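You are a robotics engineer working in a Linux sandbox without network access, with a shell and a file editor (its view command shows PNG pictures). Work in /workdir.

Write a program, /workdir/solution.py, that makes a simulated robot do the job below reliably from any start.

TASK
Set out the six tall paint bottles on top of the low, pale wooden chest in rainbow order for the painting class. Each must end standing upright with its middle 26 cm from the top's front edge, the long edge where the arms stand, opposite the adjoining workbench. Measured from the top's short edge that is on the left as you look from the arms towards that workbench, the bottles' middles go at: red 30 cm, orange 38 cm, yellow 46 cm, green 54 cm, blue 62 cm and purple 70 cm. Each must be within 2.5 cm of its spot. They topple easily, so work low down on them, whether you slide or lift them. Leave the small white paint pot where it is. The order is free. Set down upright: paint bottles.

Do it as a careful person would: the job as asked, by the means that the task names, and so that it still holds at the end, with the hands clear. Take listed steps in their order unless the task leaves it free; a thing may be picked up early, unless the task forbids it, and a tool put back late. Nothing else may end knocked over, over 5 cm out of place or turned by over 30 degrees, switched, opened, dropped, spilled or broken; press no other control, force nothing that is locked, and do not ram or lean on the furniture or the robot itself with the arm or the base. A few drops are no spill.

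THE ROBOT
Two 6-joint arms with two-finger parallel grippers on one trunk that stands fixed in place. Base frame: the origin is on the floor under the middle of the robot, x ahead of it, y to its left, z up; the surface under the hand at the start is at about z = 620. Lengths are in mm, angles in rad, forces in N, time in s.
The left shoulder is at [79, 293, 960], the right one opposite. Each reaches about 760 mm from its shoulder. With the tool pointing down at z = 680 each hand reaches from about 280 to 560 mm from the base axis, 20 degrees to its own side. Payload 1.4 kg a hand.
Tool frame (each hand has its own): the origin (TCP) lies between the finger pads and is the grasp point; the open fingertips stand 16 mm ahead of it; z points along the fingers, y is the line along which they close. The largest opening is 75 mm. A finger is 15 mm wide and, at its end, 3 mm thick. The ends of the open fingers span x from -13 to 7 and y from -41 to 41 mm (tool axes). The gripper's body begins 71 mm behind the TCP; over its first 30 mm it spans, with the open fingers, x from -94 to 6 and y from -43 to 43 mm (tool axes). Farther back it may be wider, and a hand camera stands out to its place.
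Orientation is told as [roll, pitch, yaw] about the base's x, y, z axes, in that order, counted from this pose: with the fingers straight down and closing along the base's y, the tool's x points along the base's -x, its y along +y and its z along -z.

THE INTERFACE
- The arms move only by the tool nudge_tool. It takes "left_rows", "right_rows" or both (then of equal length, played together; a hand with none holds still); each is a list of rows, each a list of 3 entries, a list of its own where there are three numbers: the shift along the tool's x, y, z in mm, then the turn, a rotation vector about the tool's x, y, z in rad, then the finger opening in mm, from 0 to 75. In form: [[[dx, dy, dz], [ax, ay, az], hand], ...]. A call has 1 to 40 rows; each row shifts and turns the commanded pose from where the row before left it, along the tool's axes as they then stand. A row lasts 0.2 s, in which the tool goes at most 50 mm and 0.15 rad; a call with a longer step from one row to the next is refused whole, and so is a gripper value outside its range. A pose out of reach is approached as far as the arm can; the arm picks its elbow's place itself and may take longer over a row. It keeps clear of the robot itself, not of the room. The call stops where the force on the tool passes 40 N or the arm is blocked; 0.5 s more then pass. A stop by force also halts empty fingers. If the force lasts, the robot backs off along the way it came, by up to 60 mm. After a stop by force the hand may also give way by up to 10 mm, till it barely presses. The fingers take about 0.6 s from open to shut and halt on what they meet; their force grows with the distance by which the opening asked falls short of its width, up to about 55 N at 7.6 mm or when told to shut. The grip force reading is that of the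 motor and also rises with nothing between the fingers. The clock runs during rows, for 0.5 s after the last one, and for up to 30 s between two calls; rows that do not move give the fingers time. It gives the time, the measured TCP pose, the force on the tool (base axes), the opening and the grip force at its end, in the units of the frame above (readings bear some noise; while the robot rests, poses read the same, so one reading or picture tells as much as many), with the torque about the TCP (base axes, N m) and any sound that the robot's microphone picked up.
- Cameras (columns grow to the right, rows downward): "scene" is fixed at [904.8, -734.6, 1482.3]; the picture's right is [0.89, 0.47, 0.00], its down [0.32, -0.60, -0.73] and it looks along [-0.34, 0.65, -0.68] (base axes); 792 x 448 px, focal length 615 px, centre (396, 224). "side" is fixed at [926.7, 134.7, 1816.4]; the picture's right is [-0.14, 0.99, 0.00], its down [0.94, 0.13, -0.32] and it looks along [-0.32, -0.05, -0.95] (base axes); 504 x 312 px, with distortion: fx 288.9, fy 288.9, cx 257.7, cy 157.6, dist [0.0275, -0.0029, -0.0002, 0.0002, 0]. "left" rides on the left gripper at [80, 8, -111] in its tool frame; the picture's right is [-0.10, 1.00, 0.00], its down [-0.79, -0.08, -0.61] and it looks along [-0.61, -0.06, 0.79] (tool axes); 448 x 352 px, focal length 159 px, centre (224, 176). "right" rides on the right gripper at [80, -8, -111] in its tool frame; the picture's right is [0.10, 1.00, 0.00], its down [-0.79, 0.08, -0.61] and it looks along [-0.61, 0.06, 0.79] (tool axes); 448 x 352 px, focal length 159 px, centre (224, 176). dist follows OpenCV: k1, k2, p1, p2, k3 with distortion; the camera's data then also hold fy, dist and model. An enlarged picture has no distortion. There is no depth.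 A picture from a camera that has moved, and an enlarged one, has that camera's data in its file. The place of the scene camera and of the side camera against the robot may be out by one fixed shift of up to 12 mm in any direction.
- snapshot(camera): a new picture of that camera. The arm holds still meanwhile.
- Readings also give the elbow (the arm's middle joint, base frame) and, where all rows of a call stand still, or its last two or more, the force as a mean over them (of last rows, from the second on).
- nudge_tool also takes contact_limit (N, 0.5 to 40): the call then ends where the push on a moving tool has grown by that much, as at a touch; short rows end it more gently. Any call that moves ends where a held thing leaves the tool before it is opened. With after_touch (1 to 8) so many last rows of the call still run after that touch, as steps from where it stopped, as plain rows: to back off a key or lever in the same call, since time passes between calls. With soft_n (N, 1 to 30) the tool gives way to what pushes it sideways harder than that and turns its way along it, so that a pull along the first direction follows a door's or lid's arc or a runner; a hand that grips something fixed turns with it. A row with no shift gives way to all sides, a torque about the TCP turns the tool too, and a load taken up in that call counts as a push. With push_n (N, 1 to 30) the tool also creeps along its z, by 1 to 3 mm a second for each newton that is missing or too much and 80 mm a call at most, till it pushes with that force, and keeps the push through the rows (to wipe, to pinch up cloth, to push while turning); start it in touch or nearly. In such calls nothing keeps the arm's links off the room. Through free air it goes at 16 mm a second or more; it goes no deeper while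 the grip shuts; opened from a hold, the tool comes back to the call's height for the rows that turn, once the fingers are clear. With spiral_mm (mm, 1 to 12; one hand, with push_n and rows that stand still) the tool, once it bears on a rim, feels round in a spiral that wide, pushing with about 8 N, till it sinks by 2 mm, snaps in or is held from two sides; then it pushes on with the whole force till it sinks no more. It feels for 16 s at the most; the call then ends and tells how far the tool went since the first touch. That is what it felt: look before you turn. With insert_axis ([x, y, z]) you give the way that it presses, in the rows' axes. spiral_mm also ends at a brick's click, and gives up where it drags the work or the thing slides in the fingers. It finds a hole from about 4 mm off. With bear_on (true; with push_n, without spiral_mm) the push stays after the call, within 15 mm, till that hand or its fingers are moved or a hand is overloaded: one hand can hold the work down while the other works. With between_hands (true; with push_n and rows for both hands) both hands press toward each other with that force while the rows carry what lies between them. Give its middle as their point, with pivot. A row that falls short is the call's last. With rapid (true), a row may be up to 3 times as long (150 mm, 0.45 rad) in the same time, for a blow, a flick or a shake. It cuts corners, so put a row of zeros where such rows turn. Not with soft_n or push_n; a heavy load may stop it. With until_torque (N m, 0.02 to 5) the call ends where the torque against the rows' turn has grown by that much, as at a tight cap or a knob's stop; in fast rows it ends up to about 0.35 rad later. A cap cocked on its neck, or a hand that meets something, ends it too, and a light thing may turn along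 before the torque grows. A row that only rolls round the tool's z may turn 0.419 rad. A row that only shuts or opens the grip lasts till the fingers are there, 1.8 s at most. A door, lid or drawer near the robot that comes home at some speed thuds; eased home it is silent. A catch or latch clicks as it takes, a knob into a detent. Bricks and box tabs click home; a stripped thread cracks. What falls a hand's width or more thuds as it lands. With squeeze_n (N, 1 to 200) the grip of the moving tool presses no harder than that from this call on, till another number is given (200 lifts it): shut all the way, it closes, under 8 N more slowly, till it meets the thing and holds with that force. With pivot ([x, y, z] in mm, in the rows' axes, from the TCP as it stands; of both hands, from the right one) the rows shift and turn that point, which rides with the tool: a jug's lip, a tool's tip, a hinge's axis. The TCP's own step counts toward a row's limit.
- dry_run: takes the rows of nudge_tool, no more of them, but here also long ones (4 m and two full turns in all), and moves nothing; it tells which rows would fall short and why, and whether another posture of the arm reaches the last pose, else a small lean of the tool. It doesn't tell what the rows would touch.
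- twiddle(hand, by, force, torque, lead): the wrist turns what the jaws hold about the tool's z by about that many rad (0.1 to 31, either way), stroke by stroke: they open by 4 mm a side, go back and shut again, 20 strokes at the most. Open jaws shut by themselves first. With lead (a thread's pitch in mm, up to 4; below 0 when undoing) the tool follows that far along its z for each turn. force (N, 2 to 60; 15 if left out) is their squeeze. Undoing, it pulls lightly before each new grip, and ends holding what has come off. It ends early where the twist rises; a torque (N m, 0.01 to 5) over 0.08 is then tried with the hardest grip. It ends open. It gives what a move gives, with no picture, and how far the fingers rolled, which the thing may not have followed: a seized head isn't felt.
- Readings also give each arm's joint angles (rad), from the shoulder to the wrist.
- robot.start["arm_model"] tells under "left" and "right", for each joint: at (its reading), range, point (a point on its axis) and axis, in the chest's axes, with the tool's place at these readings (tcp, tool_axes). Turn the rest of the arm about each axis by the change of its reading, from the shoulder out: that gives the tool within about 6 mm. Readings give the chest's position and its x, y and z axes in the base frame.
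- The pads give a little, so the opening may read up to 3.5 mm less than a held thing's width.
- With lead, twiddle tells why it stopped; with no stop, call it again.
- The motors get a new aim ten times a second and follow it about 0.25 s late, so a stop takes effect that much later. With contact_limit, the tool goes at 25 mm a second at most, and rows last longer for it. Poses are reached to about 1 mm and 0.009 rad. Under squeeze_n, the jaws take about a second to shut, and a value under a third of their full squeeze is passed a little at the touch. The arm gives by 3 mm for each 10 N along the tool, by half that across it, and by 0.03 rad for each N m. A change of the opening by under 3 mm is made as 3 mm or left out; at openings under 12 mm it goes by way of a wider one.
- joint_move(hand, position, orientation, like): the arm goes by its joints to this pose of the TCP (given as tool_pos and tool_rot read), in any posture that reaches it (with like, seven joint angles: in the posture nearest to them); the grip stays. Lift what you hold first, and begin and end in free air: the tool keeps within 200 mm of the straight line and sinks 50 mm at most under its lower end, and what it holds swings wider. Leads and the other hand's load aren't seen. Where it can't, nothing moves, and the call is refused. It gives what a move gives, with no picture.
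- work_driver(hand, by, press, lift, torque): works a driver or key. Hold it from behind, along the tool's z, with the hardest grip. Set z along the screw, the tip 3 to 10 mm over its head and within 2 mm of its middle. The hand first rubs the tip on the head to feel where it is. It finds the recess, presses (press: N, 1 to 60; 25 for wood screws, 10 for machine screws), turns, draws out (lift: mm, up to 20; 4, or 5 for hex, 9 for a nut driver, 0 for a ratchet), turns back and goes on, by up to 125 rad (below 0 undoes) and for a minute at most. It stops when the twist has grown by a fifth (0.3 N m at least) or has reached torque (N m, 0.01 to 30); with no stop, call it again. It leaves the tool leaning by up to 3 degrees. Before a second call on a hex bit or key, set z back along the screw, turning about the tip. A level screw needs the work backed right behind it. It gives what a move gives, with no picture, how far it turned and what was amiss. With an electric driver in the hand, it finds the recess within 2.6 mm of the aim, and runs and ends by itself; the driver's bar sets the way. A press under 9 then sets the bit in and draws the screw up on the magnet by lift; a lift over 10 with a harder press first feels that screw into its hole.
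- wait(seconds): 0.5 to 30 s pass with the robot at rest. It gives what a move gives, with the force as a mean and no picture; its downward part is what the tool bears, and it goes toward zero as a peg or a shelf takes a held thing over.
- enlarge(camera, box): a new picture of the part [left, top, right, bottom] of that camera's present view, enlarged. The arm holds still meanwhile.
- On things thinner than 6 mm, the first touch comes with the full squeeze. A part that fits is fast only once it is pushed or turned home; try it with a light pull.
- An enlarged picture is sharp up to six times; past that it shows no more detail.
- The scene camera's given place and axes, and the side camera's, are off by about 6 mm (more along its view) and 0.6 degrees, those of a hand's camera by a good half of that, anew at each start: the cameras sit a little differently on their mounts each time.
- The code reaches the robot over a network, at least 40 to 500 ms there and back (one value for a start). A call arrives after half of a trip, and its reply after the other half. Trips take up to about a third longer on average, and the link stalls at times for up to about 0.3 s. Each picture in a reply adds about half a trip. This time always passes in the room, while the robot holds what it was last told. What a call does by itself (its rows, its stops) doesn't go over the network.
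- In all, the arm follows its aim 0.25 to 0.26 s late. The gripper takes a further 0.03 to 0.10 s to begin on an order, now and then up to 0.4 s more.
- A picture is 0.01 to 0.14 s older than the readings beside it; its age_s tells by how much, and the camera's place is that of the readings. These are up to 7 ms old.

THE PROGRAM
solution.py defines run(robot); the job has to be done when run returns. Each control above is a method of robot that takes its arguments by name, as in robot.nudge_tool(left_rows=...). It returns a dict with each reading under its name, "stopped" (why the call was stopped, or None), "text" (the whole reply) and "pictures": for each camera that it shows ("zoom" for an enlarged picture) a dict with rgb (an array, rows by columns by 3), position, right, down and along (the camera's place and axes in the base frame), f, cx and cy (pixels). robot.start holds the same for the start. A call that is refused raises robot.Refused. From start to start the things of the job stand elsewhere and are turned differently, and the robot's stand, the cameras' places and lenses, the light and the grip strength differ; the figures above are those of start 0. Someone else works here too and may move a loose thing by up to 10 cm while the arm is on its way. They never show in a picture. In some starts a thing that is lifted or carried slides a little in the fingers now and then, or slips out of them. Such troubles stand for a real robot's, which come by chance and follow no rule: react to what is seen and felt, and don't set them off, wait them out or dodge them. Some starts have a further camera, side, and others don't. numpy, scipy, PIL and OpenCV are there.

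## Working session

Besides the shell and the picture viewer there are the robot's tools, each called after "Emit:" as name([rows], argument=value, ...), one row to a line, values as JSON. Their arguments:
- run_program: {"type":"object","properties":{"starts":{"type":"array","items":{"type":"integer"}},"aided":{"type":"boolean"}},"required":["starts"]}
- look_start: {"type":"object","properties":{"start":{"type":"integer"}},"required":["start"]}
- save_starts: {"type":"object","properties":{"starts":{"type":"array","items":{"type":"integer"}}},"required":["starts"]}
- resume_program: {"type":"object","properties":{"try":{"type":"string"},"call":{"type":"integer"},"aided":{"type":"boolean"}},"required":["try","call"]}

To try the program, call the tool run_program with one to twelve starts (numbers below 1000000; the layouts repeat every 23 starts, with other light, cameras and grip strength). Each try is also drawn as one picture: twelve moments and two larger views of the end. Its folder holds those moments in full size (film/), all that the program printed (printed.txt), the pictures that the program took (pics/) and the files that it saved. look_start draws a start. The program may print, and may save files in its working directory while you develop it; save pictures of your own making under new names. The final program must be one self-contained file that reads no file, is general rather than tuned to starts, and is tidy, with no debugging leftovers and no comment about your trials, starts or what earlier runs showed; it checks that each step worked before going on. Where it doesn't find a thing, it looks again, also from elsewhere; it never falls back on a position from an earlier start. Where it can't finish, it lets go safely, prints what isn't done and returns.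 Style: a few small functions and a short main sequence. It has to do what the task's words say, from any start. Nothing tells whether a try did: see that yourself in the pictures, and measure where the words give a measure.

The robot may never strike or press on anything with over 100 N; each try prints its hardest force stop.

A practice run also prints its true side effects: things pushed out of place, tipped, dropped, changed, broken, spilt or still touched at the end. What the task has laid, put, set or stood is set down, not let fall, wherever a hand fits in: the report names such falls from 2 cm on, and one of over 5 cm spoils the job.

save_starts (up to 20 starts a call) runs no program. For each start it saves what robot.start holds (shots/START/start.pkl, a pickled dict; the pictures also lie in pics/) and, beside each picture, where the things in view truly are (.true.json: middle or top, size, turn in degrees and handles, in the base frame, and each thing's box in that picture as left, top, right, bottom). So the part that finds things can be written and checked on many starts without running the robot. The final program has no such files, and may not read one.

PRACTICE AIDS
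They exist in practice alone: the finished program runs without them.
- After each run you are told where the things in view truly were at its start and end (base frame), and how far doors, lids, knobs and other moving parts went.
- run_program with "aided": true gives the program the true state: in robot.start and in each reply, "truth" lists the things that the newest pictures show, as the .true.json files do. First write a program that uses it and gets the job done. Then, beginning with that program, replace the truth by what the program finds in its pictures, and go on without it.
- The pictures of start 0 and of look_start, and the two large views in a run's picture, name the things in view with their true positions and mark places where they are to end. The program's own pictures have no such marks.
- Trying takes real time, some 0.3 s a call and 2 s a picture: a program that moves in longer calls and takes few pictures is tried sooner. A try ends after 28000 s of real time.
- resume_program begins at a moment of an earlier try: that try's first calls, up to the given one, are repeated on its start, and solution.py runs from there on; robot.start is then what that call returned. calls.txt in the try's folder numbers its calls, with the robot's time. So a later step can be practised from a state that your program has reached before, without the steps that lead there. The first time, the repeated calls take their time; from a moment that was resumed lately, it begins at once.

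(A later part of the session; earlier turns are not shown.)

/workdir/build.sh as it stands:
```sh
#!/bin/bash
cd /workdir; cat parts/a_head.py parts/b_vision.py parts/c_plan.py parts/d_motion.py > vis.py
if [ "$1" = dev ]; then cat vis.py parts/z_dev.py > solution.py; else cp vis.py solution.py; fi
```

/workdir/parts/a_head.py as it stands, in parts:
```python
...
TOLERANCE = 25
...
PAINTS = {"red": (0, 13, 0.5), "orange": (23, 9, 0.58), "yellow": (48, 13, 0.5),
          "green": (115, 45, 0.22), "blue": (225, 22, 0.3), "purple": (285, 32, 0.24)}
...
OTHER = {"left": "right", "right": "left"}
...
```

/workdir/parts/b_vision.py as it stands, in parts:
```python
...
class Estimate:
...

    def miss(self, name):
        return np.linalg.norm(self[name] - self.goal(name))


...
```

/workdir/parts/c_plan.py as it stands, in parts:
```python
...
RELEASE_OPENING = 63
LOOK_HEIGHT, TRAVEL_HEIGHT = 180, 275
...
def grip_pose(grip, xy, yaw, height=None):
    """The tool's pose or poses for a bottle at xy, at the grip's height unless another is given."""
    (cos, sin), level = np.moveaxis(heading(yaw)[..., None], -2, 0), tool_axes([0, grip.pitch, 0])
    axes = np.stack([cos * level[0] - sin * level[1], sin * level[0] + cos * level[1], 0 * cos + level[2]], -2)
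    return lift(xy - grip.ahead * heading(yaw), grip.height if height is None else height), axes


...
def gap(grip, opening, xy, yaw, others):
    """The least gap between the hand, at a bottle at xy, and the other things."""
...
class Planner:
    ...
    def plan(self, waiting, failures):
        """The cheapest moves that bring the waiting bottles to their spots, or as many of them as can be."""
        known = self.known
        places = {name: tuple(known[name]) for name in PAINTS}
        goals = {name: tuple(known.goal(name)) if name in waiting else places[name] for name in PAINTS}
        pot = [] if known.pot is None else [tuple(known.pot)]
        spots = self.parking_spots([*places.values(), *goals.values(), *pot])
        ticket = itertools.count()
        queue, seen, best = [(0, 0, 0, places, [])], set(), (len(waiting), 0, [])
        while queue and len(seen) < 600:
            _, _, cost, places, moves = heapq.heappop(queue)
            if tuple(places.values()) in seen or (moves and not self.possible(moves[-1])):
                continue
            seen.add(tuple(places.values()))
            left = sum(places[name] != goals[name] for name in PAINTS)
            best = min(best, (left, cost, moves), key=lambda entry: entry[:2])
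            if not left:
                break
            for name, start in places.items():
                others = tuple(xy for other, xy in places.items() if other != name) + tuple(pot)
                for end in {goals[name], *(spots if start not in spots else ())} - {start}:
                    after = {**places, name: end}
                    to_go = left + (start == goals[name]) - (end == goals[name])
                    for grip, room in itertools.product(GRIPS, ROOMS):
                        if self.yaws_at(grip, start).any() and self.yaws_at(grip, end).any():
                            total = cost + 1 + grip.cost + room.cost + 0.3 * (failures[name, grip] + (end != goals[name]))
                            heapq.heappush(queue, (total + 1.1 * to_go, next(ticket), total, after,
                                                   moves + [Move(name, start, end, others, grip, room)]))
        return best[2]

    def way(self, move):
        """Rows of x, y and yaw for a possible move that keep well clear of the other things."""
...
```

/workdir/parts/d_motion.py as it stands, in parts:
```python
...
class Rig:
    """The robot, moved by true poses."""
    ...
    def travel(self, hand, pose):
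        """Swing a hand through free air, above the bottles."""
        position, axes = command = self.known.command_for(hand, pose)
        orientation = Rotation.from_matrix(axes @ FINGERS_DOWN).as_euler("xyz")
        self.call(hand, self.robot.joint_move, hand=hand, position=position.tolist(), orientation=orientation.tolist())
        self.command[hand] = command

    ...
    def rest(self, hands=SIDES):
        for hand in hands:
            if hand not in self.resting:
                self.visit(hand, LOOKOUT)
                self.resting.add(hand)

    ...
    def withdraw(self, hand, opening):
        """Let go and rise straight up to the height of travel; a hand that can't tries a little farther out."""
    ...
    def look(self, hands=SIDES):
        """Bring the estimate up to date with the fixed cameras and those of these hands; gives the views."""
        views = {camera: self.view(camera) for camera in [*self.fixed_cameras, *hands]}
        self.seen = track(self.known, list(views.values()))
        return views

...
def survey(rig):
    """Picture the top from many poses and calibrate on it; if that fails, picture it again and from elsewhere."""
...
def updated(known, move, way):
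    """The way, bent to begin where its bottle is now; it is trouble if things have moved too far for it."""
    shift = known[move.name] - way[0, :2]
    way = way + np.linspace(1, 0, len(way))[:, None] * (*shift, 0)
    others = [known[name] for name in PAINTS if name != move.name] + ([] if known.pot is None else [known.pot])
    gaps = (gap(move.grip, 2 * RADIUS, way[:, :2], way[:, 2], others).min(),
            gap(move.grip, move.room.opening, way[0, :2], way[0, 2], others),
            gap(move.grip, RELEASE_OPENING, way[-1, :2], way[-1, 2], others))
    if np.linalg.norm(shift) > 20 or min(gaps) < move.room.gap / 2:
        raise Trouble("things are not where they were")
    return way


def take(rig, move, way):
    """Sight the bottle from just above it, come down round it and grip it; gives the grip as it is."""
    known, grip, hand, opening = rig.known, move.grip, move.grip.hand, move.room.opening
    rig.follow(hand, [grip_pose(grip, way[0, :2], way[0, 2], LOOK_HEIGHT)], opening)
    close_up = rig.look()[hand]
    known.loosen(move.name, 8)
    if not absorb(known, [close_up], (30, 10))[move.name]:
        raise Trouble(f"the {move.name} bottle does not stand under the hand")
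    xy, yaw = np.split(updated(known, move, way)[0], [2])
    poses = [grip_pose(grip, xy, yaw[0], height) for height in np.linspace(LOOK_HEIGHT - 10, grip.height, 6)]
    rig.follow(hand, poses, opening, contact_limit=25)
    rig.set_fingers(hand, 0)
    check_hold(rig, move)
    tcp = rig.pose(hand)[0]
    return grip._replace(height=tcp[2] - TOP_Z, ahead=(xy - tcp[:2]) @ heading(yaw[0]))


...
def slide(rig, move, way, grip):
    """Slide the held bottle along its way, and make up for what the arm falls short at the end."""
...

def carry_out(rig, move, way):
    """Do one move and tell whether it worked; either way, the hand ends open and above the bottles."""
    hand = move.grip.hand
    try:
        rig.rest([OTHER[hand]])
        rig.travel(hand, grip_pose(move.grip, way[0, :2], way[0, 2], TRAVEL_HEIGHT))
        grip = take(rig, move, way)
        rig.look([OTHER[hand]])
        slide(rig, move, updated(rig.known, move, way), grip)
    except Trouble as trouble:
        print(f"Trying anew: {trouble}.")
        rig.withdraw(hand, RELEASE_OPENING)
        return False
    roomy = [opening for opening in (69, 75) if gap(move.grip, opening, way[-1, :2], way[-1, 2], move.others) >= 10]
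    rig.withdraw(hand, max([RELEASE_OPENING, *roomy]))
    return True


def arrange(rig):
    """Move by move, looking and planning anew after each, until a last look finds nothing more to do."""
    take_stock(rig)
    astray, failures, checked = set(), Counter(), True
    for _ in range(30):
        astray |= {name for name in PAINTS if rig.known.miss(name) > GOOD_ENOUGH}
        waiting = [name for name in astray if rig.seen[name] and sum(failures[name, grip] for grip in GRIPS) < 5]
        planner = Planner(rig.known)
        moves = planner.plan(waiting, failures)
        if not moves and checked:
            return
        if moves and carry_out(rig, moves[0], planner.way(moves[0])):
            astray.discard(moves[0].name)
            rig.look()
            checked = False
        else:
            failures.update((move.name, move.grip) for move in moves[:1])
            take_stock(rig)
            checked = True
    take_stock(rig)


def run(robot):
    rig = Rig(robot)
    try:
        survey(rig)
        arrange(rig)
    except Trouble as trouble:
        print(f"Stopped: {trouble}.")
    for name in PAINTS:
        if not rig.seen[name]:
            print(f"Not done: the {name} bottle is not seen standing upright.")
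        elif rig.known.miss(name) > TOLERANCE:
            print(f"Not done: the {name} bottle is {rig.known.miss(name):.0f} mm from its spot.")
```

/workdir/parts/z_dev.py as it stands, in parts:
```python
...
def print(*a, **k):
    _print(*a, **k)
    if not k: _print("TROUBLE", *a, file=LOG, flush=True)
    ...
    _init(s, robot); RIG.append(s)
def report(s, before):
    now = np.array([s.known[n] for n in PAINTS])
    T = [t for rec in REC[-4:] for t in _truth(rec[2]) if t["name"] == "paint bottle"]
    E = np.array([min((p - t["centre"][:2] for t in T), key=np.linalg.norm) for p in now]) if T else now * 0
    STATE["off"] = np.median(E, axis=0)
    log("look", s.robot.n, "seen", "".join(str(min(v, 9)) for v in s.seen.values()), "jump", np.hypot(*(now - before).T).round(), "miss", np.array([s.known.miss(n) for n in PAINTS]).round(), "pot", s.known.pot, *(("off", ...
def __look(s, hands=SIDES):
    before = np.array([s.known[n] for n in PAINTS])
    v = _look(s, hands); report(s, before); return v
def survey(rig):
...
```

```bash
cd /workdir && python - <<'E'
p='parts/d_motion.py'; s=open(p).read()
a=s.index('def carry_out('); b=s.index('def arrange(')
s=s[:a]+'''def carry_out(rig, move, way):
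    """Do one move and tell whether it worked; either way, the hand ends open and above the bottles."""
    hand, opening = move.grip.hand, RELEASE_OPENING
    try:
        rig.rest([OTHER[hand]])
        rig.travel(hand, grip_pose(move.grip, way[0, :2], way[0, 2], TRAVEL_HEIGHT))
        grip = take(rig, move, way)
        rig.look([OTHER[hand]])
        slide(rig, move, updated(rig.known, move, way), grip)
        opening = widest_release(rig.known, move, way)
        return True
    except Trouble as trouble:
        print(f"Trying anew: {trouble}.")
        return False
    finally:
        rig.withdraw(hand, opening)


'''+s[b:]
def rep(a,b):
    global s
    assert s.count(a)==1,(a,s.count(a))
    s=s.replace(a,b)
rep('''    others = [known[name] for name in PAINTS if name != move.name] + ([] if known.pot is None else [known.pot])
''','''    others = known.others(move.name)
''')
rep('''def take(rig, move, way):''','''def widest_release(known, move, way):
    """The widest opening that leaves room to the neighbours at the way's end."""
    return max([RELEASE_OPENING] + [opening for opening in (69, 75) if gap(
        move.grip, opening, way[-1, :2], way[-1, 2], known.others(move.name)) >= 10])


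def take(rig, move, way):''')
rep('''    return max([RELEASE_OPENING] + [opening for opening in (69, 75) if gap(
        move.grip, opening, way[-1, :2], way[-1, 2], known.others(move.name)) >= 10])
''','''    for opening in (75, 69):
        if gap(move.grip, opening, way[-1, :2], way[-1, 2], known.others(move.name)) >= 10:
            return opening
    return RELEASE_OPENING
''')
rep('''def run(robot):
    rig = Rig(robot)
    try:
        survey(rig)
        arrange(rig)
    except Trouble as trouble:
        print(f"Stopped: {trouble}.")
    for name in PAINTS:
        if not rig.seen[name]:
            print(f"Not done: the {name} bottle is not seen standing upright.")
        elif rig.known.miss(name) > TOLERANCE:
            print(f"Not done: the {name} bottle is {rig.known.miss(name):.0f} mm from its spot.")
''','''def report(rig):
    """Print what isn't done."""
    for name in PAINTS:
        if not rig.seen[name]:
            print(f"Not done: the {name} bottle is not seen standing upright.")
        elif rig.known.miss(name) > TOLERANCE:
            print(f"Not done: the {name} bottle is {rig.known.miss(name):.0f} mm from its spot.")


def run(robot):
    rig = Rig(robot)
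    try:
        survey(rig)
        arrange(rig)
    except Trouble as trouble:
        print(f"Stopped: {trouble}.")
    report(rig)
''')
open(p,'w').write(s)
p='parts/a_head.py'; s=open(p).read()
if '    def miss(self' not in s:
    p='parts/b_vision.py'; s=open(p).read()
rep('''    def miss(self, name):''','''    def others(self, name):
        """The places of all things but this bottle."""
        return [self[other] for other in PAINTS if other != name] + ([] if self.pot is None else [self.pot])

    def miss(self, name):''')
open(p,'w').write(s)
p='parts/c_plan.py'; s=open(p).read()
rep('''                            total = cost + 1 + grip.cost + room.cost + 0.3 * (failures[name, grip] + (end != goals[name]))
''','''                            doubt = 0.3 * (failures[name, grip] + (end != goals[name]))
                            total = cost + 1 + grip.cost + room.cost + doubt
''')
open(p,'w').write(s)
p='parts/z_dev.py'; s=open(p).read()
s=s.replace('def report(s, before)','def _report(s, before)').replace('; report(','; _report(')
open(p,'w').write(s)
E
./build.sh; awk 'length>120 {print FILENAME": "FNR": "length}' solution.py; python -m pyflakes solution.py 2>&1 | head; wc -l solution.py; python - <<'E'
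import ast,re
s=open('/workdir/solution.py').read()
t=ast.parse(s)
names=[n.id for n in ast.walk(t) if isinstance(n,ast.Name) and isinstance(n.ctx,ast.Store) and n.id.isupper()]+[n.name for n in ast.walk(t) if isinstance(n,(ast.FunctionDef,ast.ClassDef))]+[a.asname or a.name for n in ast.walk(t) if isinstance(n,(ast.Import,ast.ImportFrom)) for a in n.names]
print([n for n in set(names) if len(re.findall(r'\b'+n+r'\b',s))<2])
print(sorted(((n.end_lineno-n.lineno+1,n.name) for n in ast.walk(t) if isinstance(n,ast.FunctionDef)),reverse=True)[:8])
E
sed -n '/^# -* moving/,$p' solution.py
```

```text
python3.13: No module named pyflakes
872 solution.py
['__getitem__', 'run']
[(30, 'plan'), (28, 'way'), (23, 'sight'), (23, 'absorb'), (20, 'arrange'), (18, 'find_top'), (16, 'carry_out'), (15, 'take')]
# ---------------------------------------------------------------- moving

# Poses of the left hand as x, y, z, pitch and yaw; the right hand's are their mirror images.
LOOKOUT = (340, 440, 980, -0.84, -0.7)
TOUR = ((470, 120, 900, -0.61, 0.17), (430, 60, 890, -0.72, 0.9), (360, 200, 880, -0.96, -0.52),
        (450, 300, 890, -0.52, -1.57), (480, 400, 950, -0.17, -1.05))
WIDER_TOUR = ((530, 390, 895, -0.8, -1.2), (560, 160, 895, -0.5, -1.3), (420, -70, 895, -0.4, -0.1),
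              (300, -130, 895, -0.6, 0.3))
SQUEEZE = 22
GOOD_ENOUGH = 15


class Rig:
    """The robot, moved by true poses."""

    def __init__(self, robot):
        self.robot, self.reply, self.known = robot, robot.start, Estimate()
        self.fixed_cameras = [camera for camera in robot.start["pictures"] if camera not in SIDES]
        self.command = {hand: read_pose(robot.start, hand) for hand in SIDES}
        self.resting = set()
        self.seen = dict.fromkeys(PAINTS, 0)

    def call(self, hand, control, /, **arguments):
        """Run a control that moves a hand; it is trouble if it is refused, stops or falls short."""
        try:
            self.reply = control(**arguments)
        except self.robot.Refused as refusal:
            raise Trouble(f"a move of the {hand} hand was refused: {refusal}") from None
        self.resting.discard(hand)
        if self.reply["stopped"] or f"{hand} hand out of reach" in self.reply["text"]:
            self.command[hand] = read_pose(self.reply, hand)
            raise Trouble(f"the {hand} hand stopped: {self.reply['stopped'] or 'out of reach'}")

    def pose(self, hand):
        return self.known.true_pose(hand, joints_of(hand, *read_pose(self.reply, hand)))

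    def width(self, hand):
        return self.reply[f"{hand}_grip_width"]

    def travel(self, hand, pose):
        """Swing a hand through free air, above the bottles."""
        position, axes = command = self.known.command_for(hand, pose)
        orientation = Rotation.from_matrix(axes @ FINGERS_DOWN).as_euler("xyz")
        self.call(hand, self.robot.joint_move, hand=hand, position=position.tolist(), orientation=orientation.tolist())
        self.command[hand] = command

    def visit(self, hand, stop):
        x, y, z, pitch, yaw = np.multiply(stop, (1, SIDES[hand], 1, 1, SIDES[hand]))
        self.travel(hand, (np.array([x, y, z]), tool_axes([0, pitch, yaw])))

    def rest(self, hands=SIDES):
        for hand in hands:
            if hand not in self.resting:
                self.visit(hand, LOOKOUT)
                self.resting.add(hand)

    def follow(self, hand, poses, opening, step=25, **options):
        """Move a hand through poses along straight lines, `step` mm a row at most."""
        rows, (position, axes) = [], self.command[hand]
        for pose in poses:
            target, target_axes = self.known.command_for(hand, pose)
            turn = Rotation.from_matrix(axes.T @ target_axes).as_rotvec()
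            count = int(1 + max(np.linalg.norm(target - position) / step, np.linalg.norm(turn) / 0.09))
            for i in range(count):
                shift = (target - position) / count @ axes @ turned(*turn * i / count)
                rows.append([shift.tolist(), (turn / count).tolist(), opening])
            position, axes = target, target_axes
        for first in range(0, len(rows), 40):
            self.call(hand, self.robot.nudge_tool, **{f"{hand}_rows": rows[first:first + 40]}, **options)
        self.command[hand] = position, axes

    def set_fingers(self, hand, opening):
        rows = [[[0, 0, 0], [0, 0, 0], opening]] * 2
        self.call(hand, self.robot.nudge_tool, **{f"{hand}_rows": rows}, squeeze_n=SQUEEZE)

    def withdraw(self, hand, opening):
        """Let go and rise straight up to the height of travel; a hand that can't tries a little farther out."""
        position, axes = self.pose(hand)
        for out in (0, 6, 12):
            try:
                if self.width(hand) < opening - 3:
                    self.set_fingers(hand, opening)
                heights = np.arange(TRAVEL_HEIGHT, self.pose(hand)[0][2] - TOP_Z + 15, -30)[::-1]
                poses = [(lift(position[:2] + (out, 0), height), axes) for height in heights]
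                return self.follow(hand, poses, max(opening, min(self.width(hand), 75)), step=35)
            except Trouble as trouble:
                print(f"Withdrawing anew: {trouble}.")
        raise Trouble(f"the {hand} hand can't be lifted clear")

    def view(self, camera):
        return View(camera, self.robot.snapshot(camera=camera)["pictures"][camera], self.robot.start, self.known)

    def look(self, hands=SIDES):
        """Bring the estimate up to date with the fixed cameras and those of these hands; gives the views."""
        views = {camera: self.view(camera) for camera in [*self.fixed_cameras, *hands]}
        self.seen = track(self.known, list(views.values()))
        return views

    def tour(self, stops):
        """Views from the stops of each hand in turn, and from all cameras with the arms at rest."""
        views = []
        for hand in SIDES:
            self.rest([OTHER[hand]])
            for stop in stops:
                try:
                    self.visit(hand, stop)
                    views.append(self.view(hand))
                except Trouble as trouble:
                    print(f"A view is left out: {trouble}.")
        self.rest()
        return views + [self.view(camera) for camera in [*self.fixed_cameras, *SIDES]]


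# ---------------------------------------------------------------- the job

def survey(rig):
    """Picture the top from many poses and calibrate on it; if that fails, picture it again and from elsewhere."""
    try:
        rig.seen = calibrate(rig.known, rig.tour(TOUR))
    except Trouble as trouble:
        print(f"Looking again: {trouble}.")
        rig.known = Estimate()
        rig.seen = calibrate(rig.known, rig.tour(TOUR + WIDER_TOUR))


def take_stock(rig):
    """Withdraw the arms and look; a bottle that is not seen well is sought from elsewhere too."""
    rig.rest()
    rig.look()
    if min(rig.seen.values()) < 2:
        rig.seen = track(rig.known, rig.tour(TOUR[::2]))


def updated(known, move, way):
    """The way, bent to begin where its bottle is now; it is trouble if things have moved too far for it."""
    shift = known[move.name] - way[0, :2]
    way = way + np.linspace(1, 0, len(way))[:, None] * (*shift, 0)
    others = known.others(move.name)
    gaps = (gap(move.grip, 2 * RADIUS, way[:, :2], way[:, 2], others).min(),
            gap(move.grip, move.room.opening, way[0, :2], way[0, 2], others),
            gap(move.grip, RELEASE_OPENING, way[-1, :2], way[-1, 2], others))
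    if np.linalg.norm(shift) > 20 or min(gaps) < move.room.gap / 2:
        raise Trouble("things are not where they were")
    return way


def widest_release(known, move, way):
    """The widest opening that leaves room to the neighbours at the way's end."""
    for opening in (75, 69):
        if gap(move.grip, opening, way[-1, :2], way[-1, 2], known.others(move.name)) >= 10:
            return opening
    return RELEASE_OPENING


def take(rig, move, way):
    """Sight the bottle from just above it, come down round it and grip it; gives the grip as it is."""
    known, grip, hand, opening = rig.known, move.grip, move.grip.hand, move.room.opening
    rig.follow(hand, [grip_pose(grip, way[0, :2], way[0, 2], LOOK_HEIGHT)], opening)
    close_up = rig.look()[hand]
    known.loosen(move.name, 8)
    if not absorb(known, [close_up], (30, 10))[move.name]:
        raise Trouble(f"the {move.name} bottle does not stand under the hand")
    xy, yaw = np.split(updated(known, move, way)[0], [2])
    poses = [grip_pose(grip, xy, yaw[0], height) for height in np.linspace(LOOK_HEIGHT - 10, grip.height, 6)]
    rig.follow(hand, poses, opening, contact_limit=25)
    rig.set_fingers(hand, 0)
    check_hold(rig, move)
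    tcp = rig.pose(hand)[0]
    return grip._replace(height=tcp[2] - TOP_Z, ahead=(xy - tcp[:2]) @ heading(yaw[0]))


def check_hold(rig, move):
    if abs(rig.width(move.grip.hand) - 2 * RADIUS + 2) > 4:
        raise Trouble(f"the {move.name} bottle is not in the grip")


def slide(rig, move, way, grip):
    """Slide the held bottle along its way, and make up for what the arm falls short at the end."""
    hand, (x, y, yaw) = grip.hand, way[-1]

    def held_place():
        tcp, axes = rig.pose(hand)
        return tcp[:2] + grip.ahead * axes[:2, 2] / np.linalg.norm(axes[:2, 2])

    try:
        rig.follow(hand, zip(*grip_pose(grip, way[:, :2], way[:, 2], grip.height + 2)), 0, step=15)
        check_hold(rig, move)
        rig.follow(hand, [grip_pose(grip, 2 * np.array([x, y]) - held_place(), yaw, grip.height - 2)], 0, step=3)
    finally:
        rig.known.loosen(move.name, 10, held_place())


def carry_out(rig, move, way):
    """Do one move and tell whether it worked; either way, the hand ends open and above the bottles."""
    hand, opening = move.grip.hand, RELEASE_OPENING
    try:
        rig.rest([OTHER[hand]])
        rig.travel(hand, grip_pose(move.grip, way[0, :2], way[0, 2], TRAVEL_HEIGHT))
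        grip = take(rig, move, way)
        rig.look([OTHER[hand]])
        slide(rig, move, updated(rig.known, move, way), grip)
        opening = widest_release(rig.known, move, way)
        return True
    except Trouble as trouble:
        print(f"Trying anew: {trouble}.")
        return False
    finally:
        rig.withdraw(hand, opening)


def arrange(rig):
    """Move by move, looking and planning anew after each, until a last look finds nothing more to do."""
    take_stock(rig)
    astray, failures, checked = set(), Counter(), True
    for _ in range(30):
        astray |= {name for name in PAINTS if rig.known.miss(name) > GOOD_ENOUGH}
        waiting = [name for name in astray if rig.seen[name] and sum(failures[name, grip] for grip in GRIPS) < 5]
        planner = Planner(rig.known)
        moves = planner.plan(waiting, failures)
        if not moves and checked:
            return
        if moves and carry_out(rig, moves[0], planner.way(moves[0])):
            astray.discard(moves[0].name)
            rig.look()
            checked = False
        else:
            failures.update((move.name, move.grip) for move in moves[:1])
            take_stock(rig)
            checked = True
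    take_stock(rig)


def report(rig):
    """Print what isn't done."""
    for name in PAINTS:
        if not rig.seen[name]:
            print(f"Not done: the {name} bottle is not seen standing upright.")
        elif rig.known.miss(name) > TOLERANCE:
            print(f"Not done: the {name} bottle is {rig.known.miss(name):.0f} mm from its spot.")


def run(robot):
    rig = Rig(robot)
    try:
        survey(rig)
        arrange(rig)
    except Trouble as trouble:
        print(f"Stopped: {trouble}.")
    report(rig)
```

```bash
cd /workdir; cp solution.py final_v1.py; grep -n "open(\|pickle\|truth\|FAKE" solution.py
```

```text
(no output)
```

Emit:
run_program(starts=[3000,3001,3002,3003,3004,3005,3006,3007,3008,3009,3010,3011])

```text
start 3000: the program ran to its end; ended at 246 s after 151 calls; force stops 0; side effects: none; picture: runs/020_start3000/film.png
truly, at the start (base frame, mm): paint bottle middle [378.0, 208.0, 691.0], turned 11.0 degrees; plan chest top top [600.0, 40.0, 620.0], turned -90.0 degrees; paint bottle middle [741.0, 282.0, 691.0], turned 69.0 degrees; paint bottle middle [444.0, 422.0, 691.0], turned -48.0 degrees; paint bottle middle [408.0, 77.0, 691.0], turned 27.0 degrees; paint bottle middle [383.0, -3.0, 691.0], turned -98.0 degrees; paint bottle middle [703.0, 121.0, 691.0], turned -169.0 degrees; top plan chest drawer middle [531.0, 40.0, 532.0], slid to 0.0 (shut 0.0, open 613.0)
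truly, at the end (base frame, mm): paint bottle middle [504.0, 241.0, 691.0], turned 11.0 degrees; plan chest top top [600.0, 40.0, 620.0], turned -90.0 degrees; paint bottle middle [499.0, 169.0, 691.0], turned 24.0 degrees; paint bottle middle [502.0, 80.0, 691.0], turned -69.0 degrees; paint bottle middle [503.0, -4.0, 691.0], turned -48.0 degrees; paint bottle middle [508.0, -80.0, 691.0], turned 136.0 degrees; paint bottle middle [504.0, -155.0, 691.0], turned -175.0 degrees
truly, parts that move: top plan chest drawer slides from 0 (shut) to 613 (open) mm: 0 at the start, 0 to 0 on the way, 0 at the end; second plan chest drawer slides from 0 (shut) to 613 (open) mm: 0 at the start, 0 to 0 on the way, 0 at the end

start 3001: the program ran to its end; ended at 196 s after 153 calls; force stops 0; side effects: none; picture: runs/020_start3001/film.png
truly, at the start (base frame, mm): paint bottle middle [304.0, 2.0, 691.0], turned 124.0 degrees; plan chest top top [600.0, 40.0, 620.0], turned -90.0 degrees; paint bottle middle [556.0, 109.0, 691.0], turned 81.0 degrees; paint bottle middle [284.0, 128.0, 691.0], turned 109.0 degrees; paint bottle middle [355.0, -193.0, 691.0], turned -8.0 degrees; paint bottle middle [443.0, -361.0, 691.0], turned -108.0 degrees; paint bottle middle [572.0, -166.0, 691.0], turned 108.0 degrees; top plan chest drawer middle [531.0, 40.0, 532.0], slid to 0.0 (shut 0.0, open 613.0)
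truly, at the end (base frame, mm): paint bottle middle [503.0, 240.0, 691.0], turned 109.0 degrees; plan chest top top [600.0, 40.0, 620.0], turned -90.0 degrees; paint bottle middle [504.0, 159.0, 691.0], turned 88.0 degrees; paint bottle middle [504.0, 80.0, 691.0], turned -110.0 degrees; paint bottle middle [501.0, 1.0, 691.0], turned 74.0 degrees; paint bottle middle [504.0, -78.0, 691.0], turned -108.0 degrees; paint bottle middle [507.0, -158.0, 691.0], turned 107.0 degrees
truly, parts that move: top plan chest drawer slides from 0 (shut) to 613 (open) mm: 0 at the start, 0 to 0 on the way, 0 at the end; second plan chest drawer slides from 0 (shut) to 613 (open) mm: 0 at the start, 0 to 0 on the way, 0 at the end

start 3002: the program ran to its end; ended at 248 s after 174 calls; force stops 0; side effects: none; picture: runs/020_start3002/film.png
truly, at the start (base frame, mm): paint bottle middle [437.0, 69.0, 691.0], turned 3.0 degrees; plan chest top top [600.0, -60.0, 620.0], turned -90.0 degrees; paint bottle middle [598.0, 169.0, 691.0], turned -151.0 degrees; paint bottle middle [333.0, 204.0, 691.0], turned 174.0 degrees; paint bottle middle [421.0, -36.0, 691.0], turned 37.0 degrees; paint bottle middle [283.0, -207.0, 691.0], turned -58.0 degrees; paint bottle middle [582.0, -10.0, 691.0], turned 10.0 degrees; top plan chest drawer middle [531.0, -60.0, 532.0], slid to 0.0 (shut 0.0, open 613.0)
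truly, at the end (base frame, mm): paint bottle middle [501.0, 136.0, 691.0], turned 16.0 degrees; plan chest top top [600.0, -60.0, 620.0], turned -90.0 degrees; paint bottle middle [504.0, 58.0, 691.0], turned -151.0 degrees; paint bottle middle [501.0, -22.0, 691.0], turned 176.0 degrees; paint bottle middle [502.0, -105.0, 691.0], turned 29.0 degrees; paint bottle middle [504.0, -181.0, 691.0], turned -58.0 degrees; paint bottle middle [501.0, -260.0, 691.0], turned 100.0 degrees
truly, parts that move: top plan chest drawer slides from 0 (shut) to 613 (open) mm: 0 at the start, 0 to 0 on the way, 0 at the end; second plan chest drawer slides from 0 (shut) to 613 (open) mm: 0 at the start, 0 to 0 on the way, 0 at the end; third plan chest drawer slides from 0 (shut) to 613 (open) mm: 0 at the start, 0 to 0 on the way, 0 at the end

start 3003: the program ran to its end; ended at 186 s after 154 calls; force stops 0; side effects: none; picture: runs/020_start3003/film.png
truly, at the start (base frame, mm): paint bottle middle [310.0, -28.0, 691.0], turned 170.0 degrees; plan chest top top [600.0, -10.0, 620.0], turned -90.0 degrees; paint bottle middle [677.0, 58.0, 691.0], turned -13.0 degrees; paint bottle middle [428.0, 144.0, 691.0], turned 171.0 degrees; paint bottle middle [367.0, -189.0, 691.0], turned -152.0 degrees; paint bottle middle [493.0, -255.0, 691.0], turned -26.0 degrees; paint bottle middle [692.0, -193.0, 691.0], turned -106.0 degrees; top plan chest drawer middle [531.0, -10.0, 532.0], slid to 0.0 (shut 0.0, open 613.0)
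truly, at the end (base frame, mm): paint bottle middle [502.0, 193.0, 691.0], turned 170.0 degrees; plan chest top top [600.0, -10.0, 620.0], turned -90.0 degrees; paint bottle middle [492.0, 110.0, 691.0], turned 56.0 degrees; paint bottle middle [497.0, 25.0, 691.0], turned -151.0 degrees; paint bottle middle [505.0, -48.0, 691.0], turned -160.0 degrees; paint bottle middle [501.0, -130.0, 691.0], turned -25.0 degrees; paint bottle middle [500.0, -215.0, 691.0], turned -92.0 degrees
truly, parts that move: top plan chest drawer slides from 0 (shut) to 613 (open) mm: 0 at the start, 0 to 0 on the way, 0 at the end; second plan chest drawer slides from 0 (shut) to 613 (open) mm: 0 at the start, 0 to 0 on the way, 0 at the end

start 3004: the program ran to its end; ended at 203 s after 151 calls; force stops 0; side effects: none; picture: runs/020_start3004/film.png
truly, at the start (base frame, mm): paint bottle middle [275.0, 191.0, 691.0], turned 114.0 degrees; plan chest top top [600.0, -10.0, 620.0], turned -90.0 degrees; paint bottle middle [500.0, 271.0, 691.0], turned 64.0 degrees; paint bottle middle [308.0, 346.0, 691.0], turned -151.0 degrees; paint bottle middle [402.0, 7.0, 691.0], turned -4.0 degrees; paint bottle middle [427.0, -104.0, 691.0], turned -151.0 degrees; paint bottle middle [585.0, -74.0, 691.0], turned -2.0 degrees; top plan chest drawer middle [531.0, -10.0, 532.0], slid to 0.0 (shut 0.0, open 613.0)
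truly, at the end (base frame, mm): paint bottle middle [504.0, 190.0, 691.0], turned 114.0 degrees; plan chest top top [600.0, -10.0, 620.0], turned -90.0 degrees; paint bottle middle [504.0, 112.0, 691.0], turned 64.0 degrees; paint bottle middle [505.0, 31.0, 691.0], turned -157.0 degrees; paint bottle middle [507.0, -50.0, 691.0], turned -3.0 degrees; paint bottle middle [506.0, -129.0, 691.0], turned 113.0 degrees; paint bottle middle [504.0, -206.0, 691.0], turned -1.0 degrees
truly, parts that move: top plan chest drawer slides from 0 (shut) to 613 (open) mm: 0 at the start, 0 to 0 on the way, 0 at the end; second plan chest drawer slides from 0 (shut) to 613 (open) mm: 0 at the start, 0 to 0 on the way, 0 at the end

start 3005: the program ran to its end; ended at 173 s after 151 calls; force stops 0; side effects: none; picture: runs/020_start3005/film.png
truly, at the start (base frame, mm): paint bottle middle [372.0, 115.0, 691.0], turned -128.0 degrees; plan chest top top [600.0, -10.0, 620.0], turned -90.0 degrees; paint bottle middle [666.0, 203.0, 691.0], turned -6.0 degrees; paint bottle middle [309.0, 218.0, 691.0], turned 15.0 degrees; paint bottle middle [428.0, -14.0, 691.0], turned -176.0 degrees; paint bottle middle [423.0, -200.0, 691.0], turned -136.0 degrees; paint bottle middle [591.0, -161.0, 691.0], turned -36.0 degrees; top plan chest drawer middle [531.0, -10.0, 532.0], slid to 0.0 (shut 0.0, open 613.0)
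truly, at the end (base frame, mm): paint bottle middle [502.0, 184.0, 691.0], turned -128.0 degrees; plan chest top top [600.0, -10.0, 620.0], turned -90.0 degrees; paint bottle middle [502.0, 110.0, 691.0], turned -15.0 degrees; paint bottle middle [505.0, 30.0, 691.0], turned -5.0 degrees; paint bottle middle [506.0, -53.0, 691.0], turned -168.0 degrees; paint bottle middle [506.0, -132.0, 691.0], turned -136.0 degrees; paint bottle middle [502.0, -212.0, 691.0], turned -34.0 degrees
truly, parts that move: top plan chest drawer slides from 0 (shut) to 613 (open) mm: 0 at the start, 0 to 0 on the way, 0 at the end; second plan chest drawer slides from 0 (shut) to 613 (open) mm: 0 at the start, 0 to 0 on the way, 0 at the end

start 3006: the program ran to its end; ended at 196 s after 151 calls; force stops 0; side effects: none; picture: runs/020_start3006/film.png
truly, at the start (base frame, mm): paint bottle middle [313.0, -76.0, 691.0], turned -156.0 degrees; plan chest top top [600.0, 40.0, 620.0], turned -90.0 degrees; paint bottle middle [617.0, -52.0, 691.0], turned 164.0 degrees; paint bottle middle [414.0, -46.0, 691.0], turned -132.0 degrees; paint bottle middle [456.0, -212.0, 691.0], turned 40.0 degrees; paint bottle middle [325.0, -333.0, 691.0], turned -58.0 degrees; paint bottle middle [671.0, -314.0, 691.0], turned -99.0 degrees; top plan chest drawer middle [531.0, 40.0, 532.0], slid to 0.0 (shut 0.0, open 613.0)
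truly, at the end (base frame, mm): paint bottle middle [504.0, 239.0, 691.0], turned -163.0 degrees; plan chest top top [600.0, 40.0, 620.0], turned -90.0 degrees; paint bottle middle [502.0, 157.0, 691.0], turned -105.0 degrees; paint bottle middle [503.0, 82.0, 691.0], turned -112.0 degrees; paint bottle middle [508.0, 6.0, 691.0], turned 40.0 degrees; paint bottle middle [504.0, -75.0, 691.0], turned -59.0 degrees; paint bottle middle [503.0, -158.0, 691.0], turned -92.0 degrees
truly, parts that move: top plan chest drawer slides from 0 (shut) to 613 (open) mm: 0 at the start, 0 to 0 on the way, 0 at the end; second plan chest drawer slides from 0 (shut) to 613 (open) mm: 0 at the start, 0 to 0 on the way, 0 at the end

start 3007: the program ran to its end; ended at 194 s after 153 calls; force stops 0; side effects: none; picture: runs/020_start3007/film.png
truly, at the start (base frame, mm): paint bottle middle [434.0, 216.0, 691.0], turned -5.0 degrees; plan chest top top [600.0, -10.0, 620.0], turned -90.0 degrees; paint bottle middle [646.0, 319.0, 691.0], turned 106.0 degrees; paint bottle middle [370.0, 363.0, 691.0], turned 93.0 degrees; paint bottle middle [402.0, 15.0, 691.0], turned -78.0 degrees; paint bottle middle [322.0, -132.0, 691.0], turned 60.0 degrees; paint bottle middle [635.0, 59.0, 691.0], turned 57.0 degrees
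truly, at the end (base frame, mm): paint bottle middle [502.0, 190.0, 691.0], turned -6.0 degrees; plan chest top top [600.0, -10.0, 620.0], turned -90.0 degrees; paint bottle middle [502.0, 115.0, 691.0], turned 69.0 degrees; paint bottle middle [508.0, 34.0, 691.0], turned 56.0 degrees; paint bottle middle [504.0, -48.0, 691.0], turned -77.0 degrees; paint bottle middle [507.0, -126.0, 691.0], turned 59.0 degrees; paint bottle middle [502.0, -214.0, 691.0], turned 55.0 degrees
truly, parts that move: top plan chest drawer slides from 0 (shut) to 613 (open) mm: 0 at the start, 0 to 0 on the way, 0 at the end; second plan chest drawer slides from 0 (shut) to 613 (open) mm: 0 at the start, 0 to 0 on the way, 0 at the end

start 3008: the program ran to its end; ended at 204 s after 152 calls; force stops 0; side effects: none; picture: runs/020_start3008/film.png
truly, at the start (base frame, mm): paint bottle middle [362.0, 3.0, 691.0], turned 163.0 degrees; plan chest top top [600.0, 40.0, 620.0], turned -90.0 degrees; paint bottle middle [589.0, 202.0, 691.0], turned 44.0 degrees; paint bottle middle [318.0, 147.0, 691.0], turned 37.0 degrees; paint bottle middle [317.0, -142.0, 691.0], turned 125.0 degrees; paint bottle middle [455.0, -265.0, 691.0], turned -168.0 degrees; paint bottle middle [552.0, -211.0, 691.0], turned -139.0 degrees; top plan chest drawer middle [531.0, 40.0, 532.0], slid to 0.0 (shut 0.0, open 613.0)
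truly, at the end (base frame, mm): paint bottle middle [503.0, 237.0, 691.0], turned -151.0 degrees; plan chest top top [600.0, 40.0, 620.0], turned -90.0 degrees; paint bottle middle [507.0, 163.0, 691.0], turned 46.0 degrees; paint bottle middle [502.0, 81.0, 691.0], turned 172.0 degrees; paint bottle middle [506.0, 4.0, 691.0], turned 110.0 degrees; paint bottle middle [502.0, -78.0, 691.0], turned -168.0 degrees; paint bottle middle [501.0, -160.0, 691.0], turned -141.0 degrees
truly, parts that move: top plan chest drawer slides from 0 (shut) to 613 (open) mm: 0 at the start, 0 to 0 on the way, 0 at the end; second plan chest drawer slides from 0 (shut) to 613 (open) mm: 0 at the start, 0 to 0 on the way, 0 at the end

start 3009: the program ran to its end; ended at 219 s after 170 calls; force stops 0; side effects: none; picture: runs/020_start3009/film.png
truly, at the start (base frame, mm): paint bottle middle [454.0, 2.0, 691.0], turned -134.0 degrees; plan chest top top [600.0, -10.0, 620.0], turned -90.0 degrees; paint bottle middle [726.0, 140.0, 691.0], turned 151.0 degrees; paint bottle middle [421.0, 123.0, 691.0], turned 166.0 degrees; paint bottle middle [386.0, -102.0, 691.0], turned -95.0 degrees; paint bottle middle [493.0, -209.0, 691.0], turned 71.0 degrees; paint bottle middle [641.0, -70.0, 691.0], turned 153.0 degrees; top plan chest drawer middle [531.0, -10.0, 532.0], slid to 0.0 (shut 0.0, open 613.0)
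truly, at the end (base frame, mm): paint bottle middle [502.0, 187.0, 691.0], turned -177.0 degrees; plan chest top top [600.0, -10.0, 620.0], turned -90.0 degrees; paint bottle middle [506.0, 114.0, 691.0], turned 129.0 degrees; paint bottle middle [503.0, 32.0, 691.0], turned 167.0 degrees; paint bottle middle [501.0, -53.0, 691.0], turned -89.0 degrees; paint bottle middle [504.0, -132.0, 691.0], turned 69.0 degrees; paint bottle middle [502.0, -209.0, 691.0], turned 152.0 degrees
truly, parts that move: top plan chest drawer slides from 0 (shut) to 613 (open) mm: 0 at the start, 0 to 0 on the way, 0 at the end; second plan chest drawer slides from 0 (shut) to 613 (open) mm: 0 at the start, 0 to 0 on the way, 0 at the end; third plan chest drawer slides from 0 (shut) to 613 (open) mm: 0 at the start, 0 to 0 on the way, 0 at the end

start 3010: the program ran to its end; ended at 232 s after 151 calls; force stops 0; side effects: none; picture: runs/020_start3010/film.png
truly, at the start (base frame, mm): paint bottle middle [485.0, 92.0, 691.0], turned -166.0 degrees; plan chest top top [600.0, -10.0, 620.0], turned -90.0 degrees; paint bottle middle [683.0, 111.0, 691.0], turned 156.0 degrees; paint bottle middle [340.0, 198.0, 691.0], turned -14.0 degrees; paint bottle middle [462.0, -126.0, 691.0], turned -35.0 degrees; paint bottle middle [491.0, -274.0, 691.0], turned -68.0 degrees; paint bottle middle [629.0, 13.0, 691.0], turned -56.0 degrees; top plan chest drawer middle [531.0, -10.0, 532.0], slid to 0.0 (shut 0.0, open 613.0)
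truly, at the end (base frame, mm): paint bottle middle [505.0, 190.0, 691.0], turned -165.0 degrees; plan chest top top [600.0, -10.0, 620.0], turned -90.0 degrees; paint bottle middle [505.0, 110.0, 691.0], turned -99.0 degrees; paint bottle middle [502.0, 28.0, 691.0], turned -15.0 degrees; paint bottle middle [504.0, -50.0, 691.0], turned -28.0 degrees; paint bottle middle [504.0, -129.0, 691.0], turned -68.0 degrees; paint bottle middle [504.0, -207.0, 691.0], turned -63.0 degrees
truly, parts that move: top plan chest drawer slides from 0 (shut) to 613 (open) mm: 0 at the start, 0 to 0 on the way, 0 at the end; second plan chest drawer slides from 0 (shut) to 613 (open) mm: 0 at the start, 0 to 0 on the way, 0 at the end

start 3011: the program ran to its end; ended at 178 s after 152 calls; force stops 0; side effects: none; picture: runs/020_start3011/film.png
truly, at the start (base frame, mm): paint bottle middle [409.0, -75.0, 691.0], turned -47.0 degrees; plan chest top top [600.0, -10.0, 620.0], turned -90.0 degrees; paint bottle middle [716.0, 55.0, 691.0], turned -60.0 degrees; paint bottle middle [403.0, 74.0, 691.0], turned -89.0 degrees; paint bottle middle [406.0, -178.0, 691.0], turned 123.0 degrees; paint bottle middle [441.0, -349.0, 691.0], turned 10.0 degrees; paint bottle middle [696.0, -273.0, 691.0], turned -85.0 degrees; top plan chest drawer middle [531.0, -10.0, 532.0], slid to 0.0 (shut 0.0, open 613.0)
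truly, at the end (base frame, mm): paint bottle middle [504.0, 187.0, 691.0], turned -92.0 degrees; plan chest top top [600.0, -10.0, 620.0], turned -90.0 degrees; paint bottle middle [502.0, 103.0, 691.0], turned -105.0 degrees; paint bottle middle [502.0, 24.0, 691.0], turned -84.0 degrees; paint bottle middle [504.0, -52.0, 691.0], turned 130.0 degrees; paint bottle middle [505.0, -131.0, 691.0], turned 18.0 degrees; paint bottle middle [503.0, -217.0, 691.0], turned -71.0 degrees
truly, parts that move: top plan chest drawer slides from 0 (shut) to 613 (open) mm: 0 at the start, 0 to 0 on the way, 0 at the end; second plan chest drawer slides from 0 (shut) to 613 (open) mm: 0 at the start, 0 to 0 on the way, 0 at the end
```

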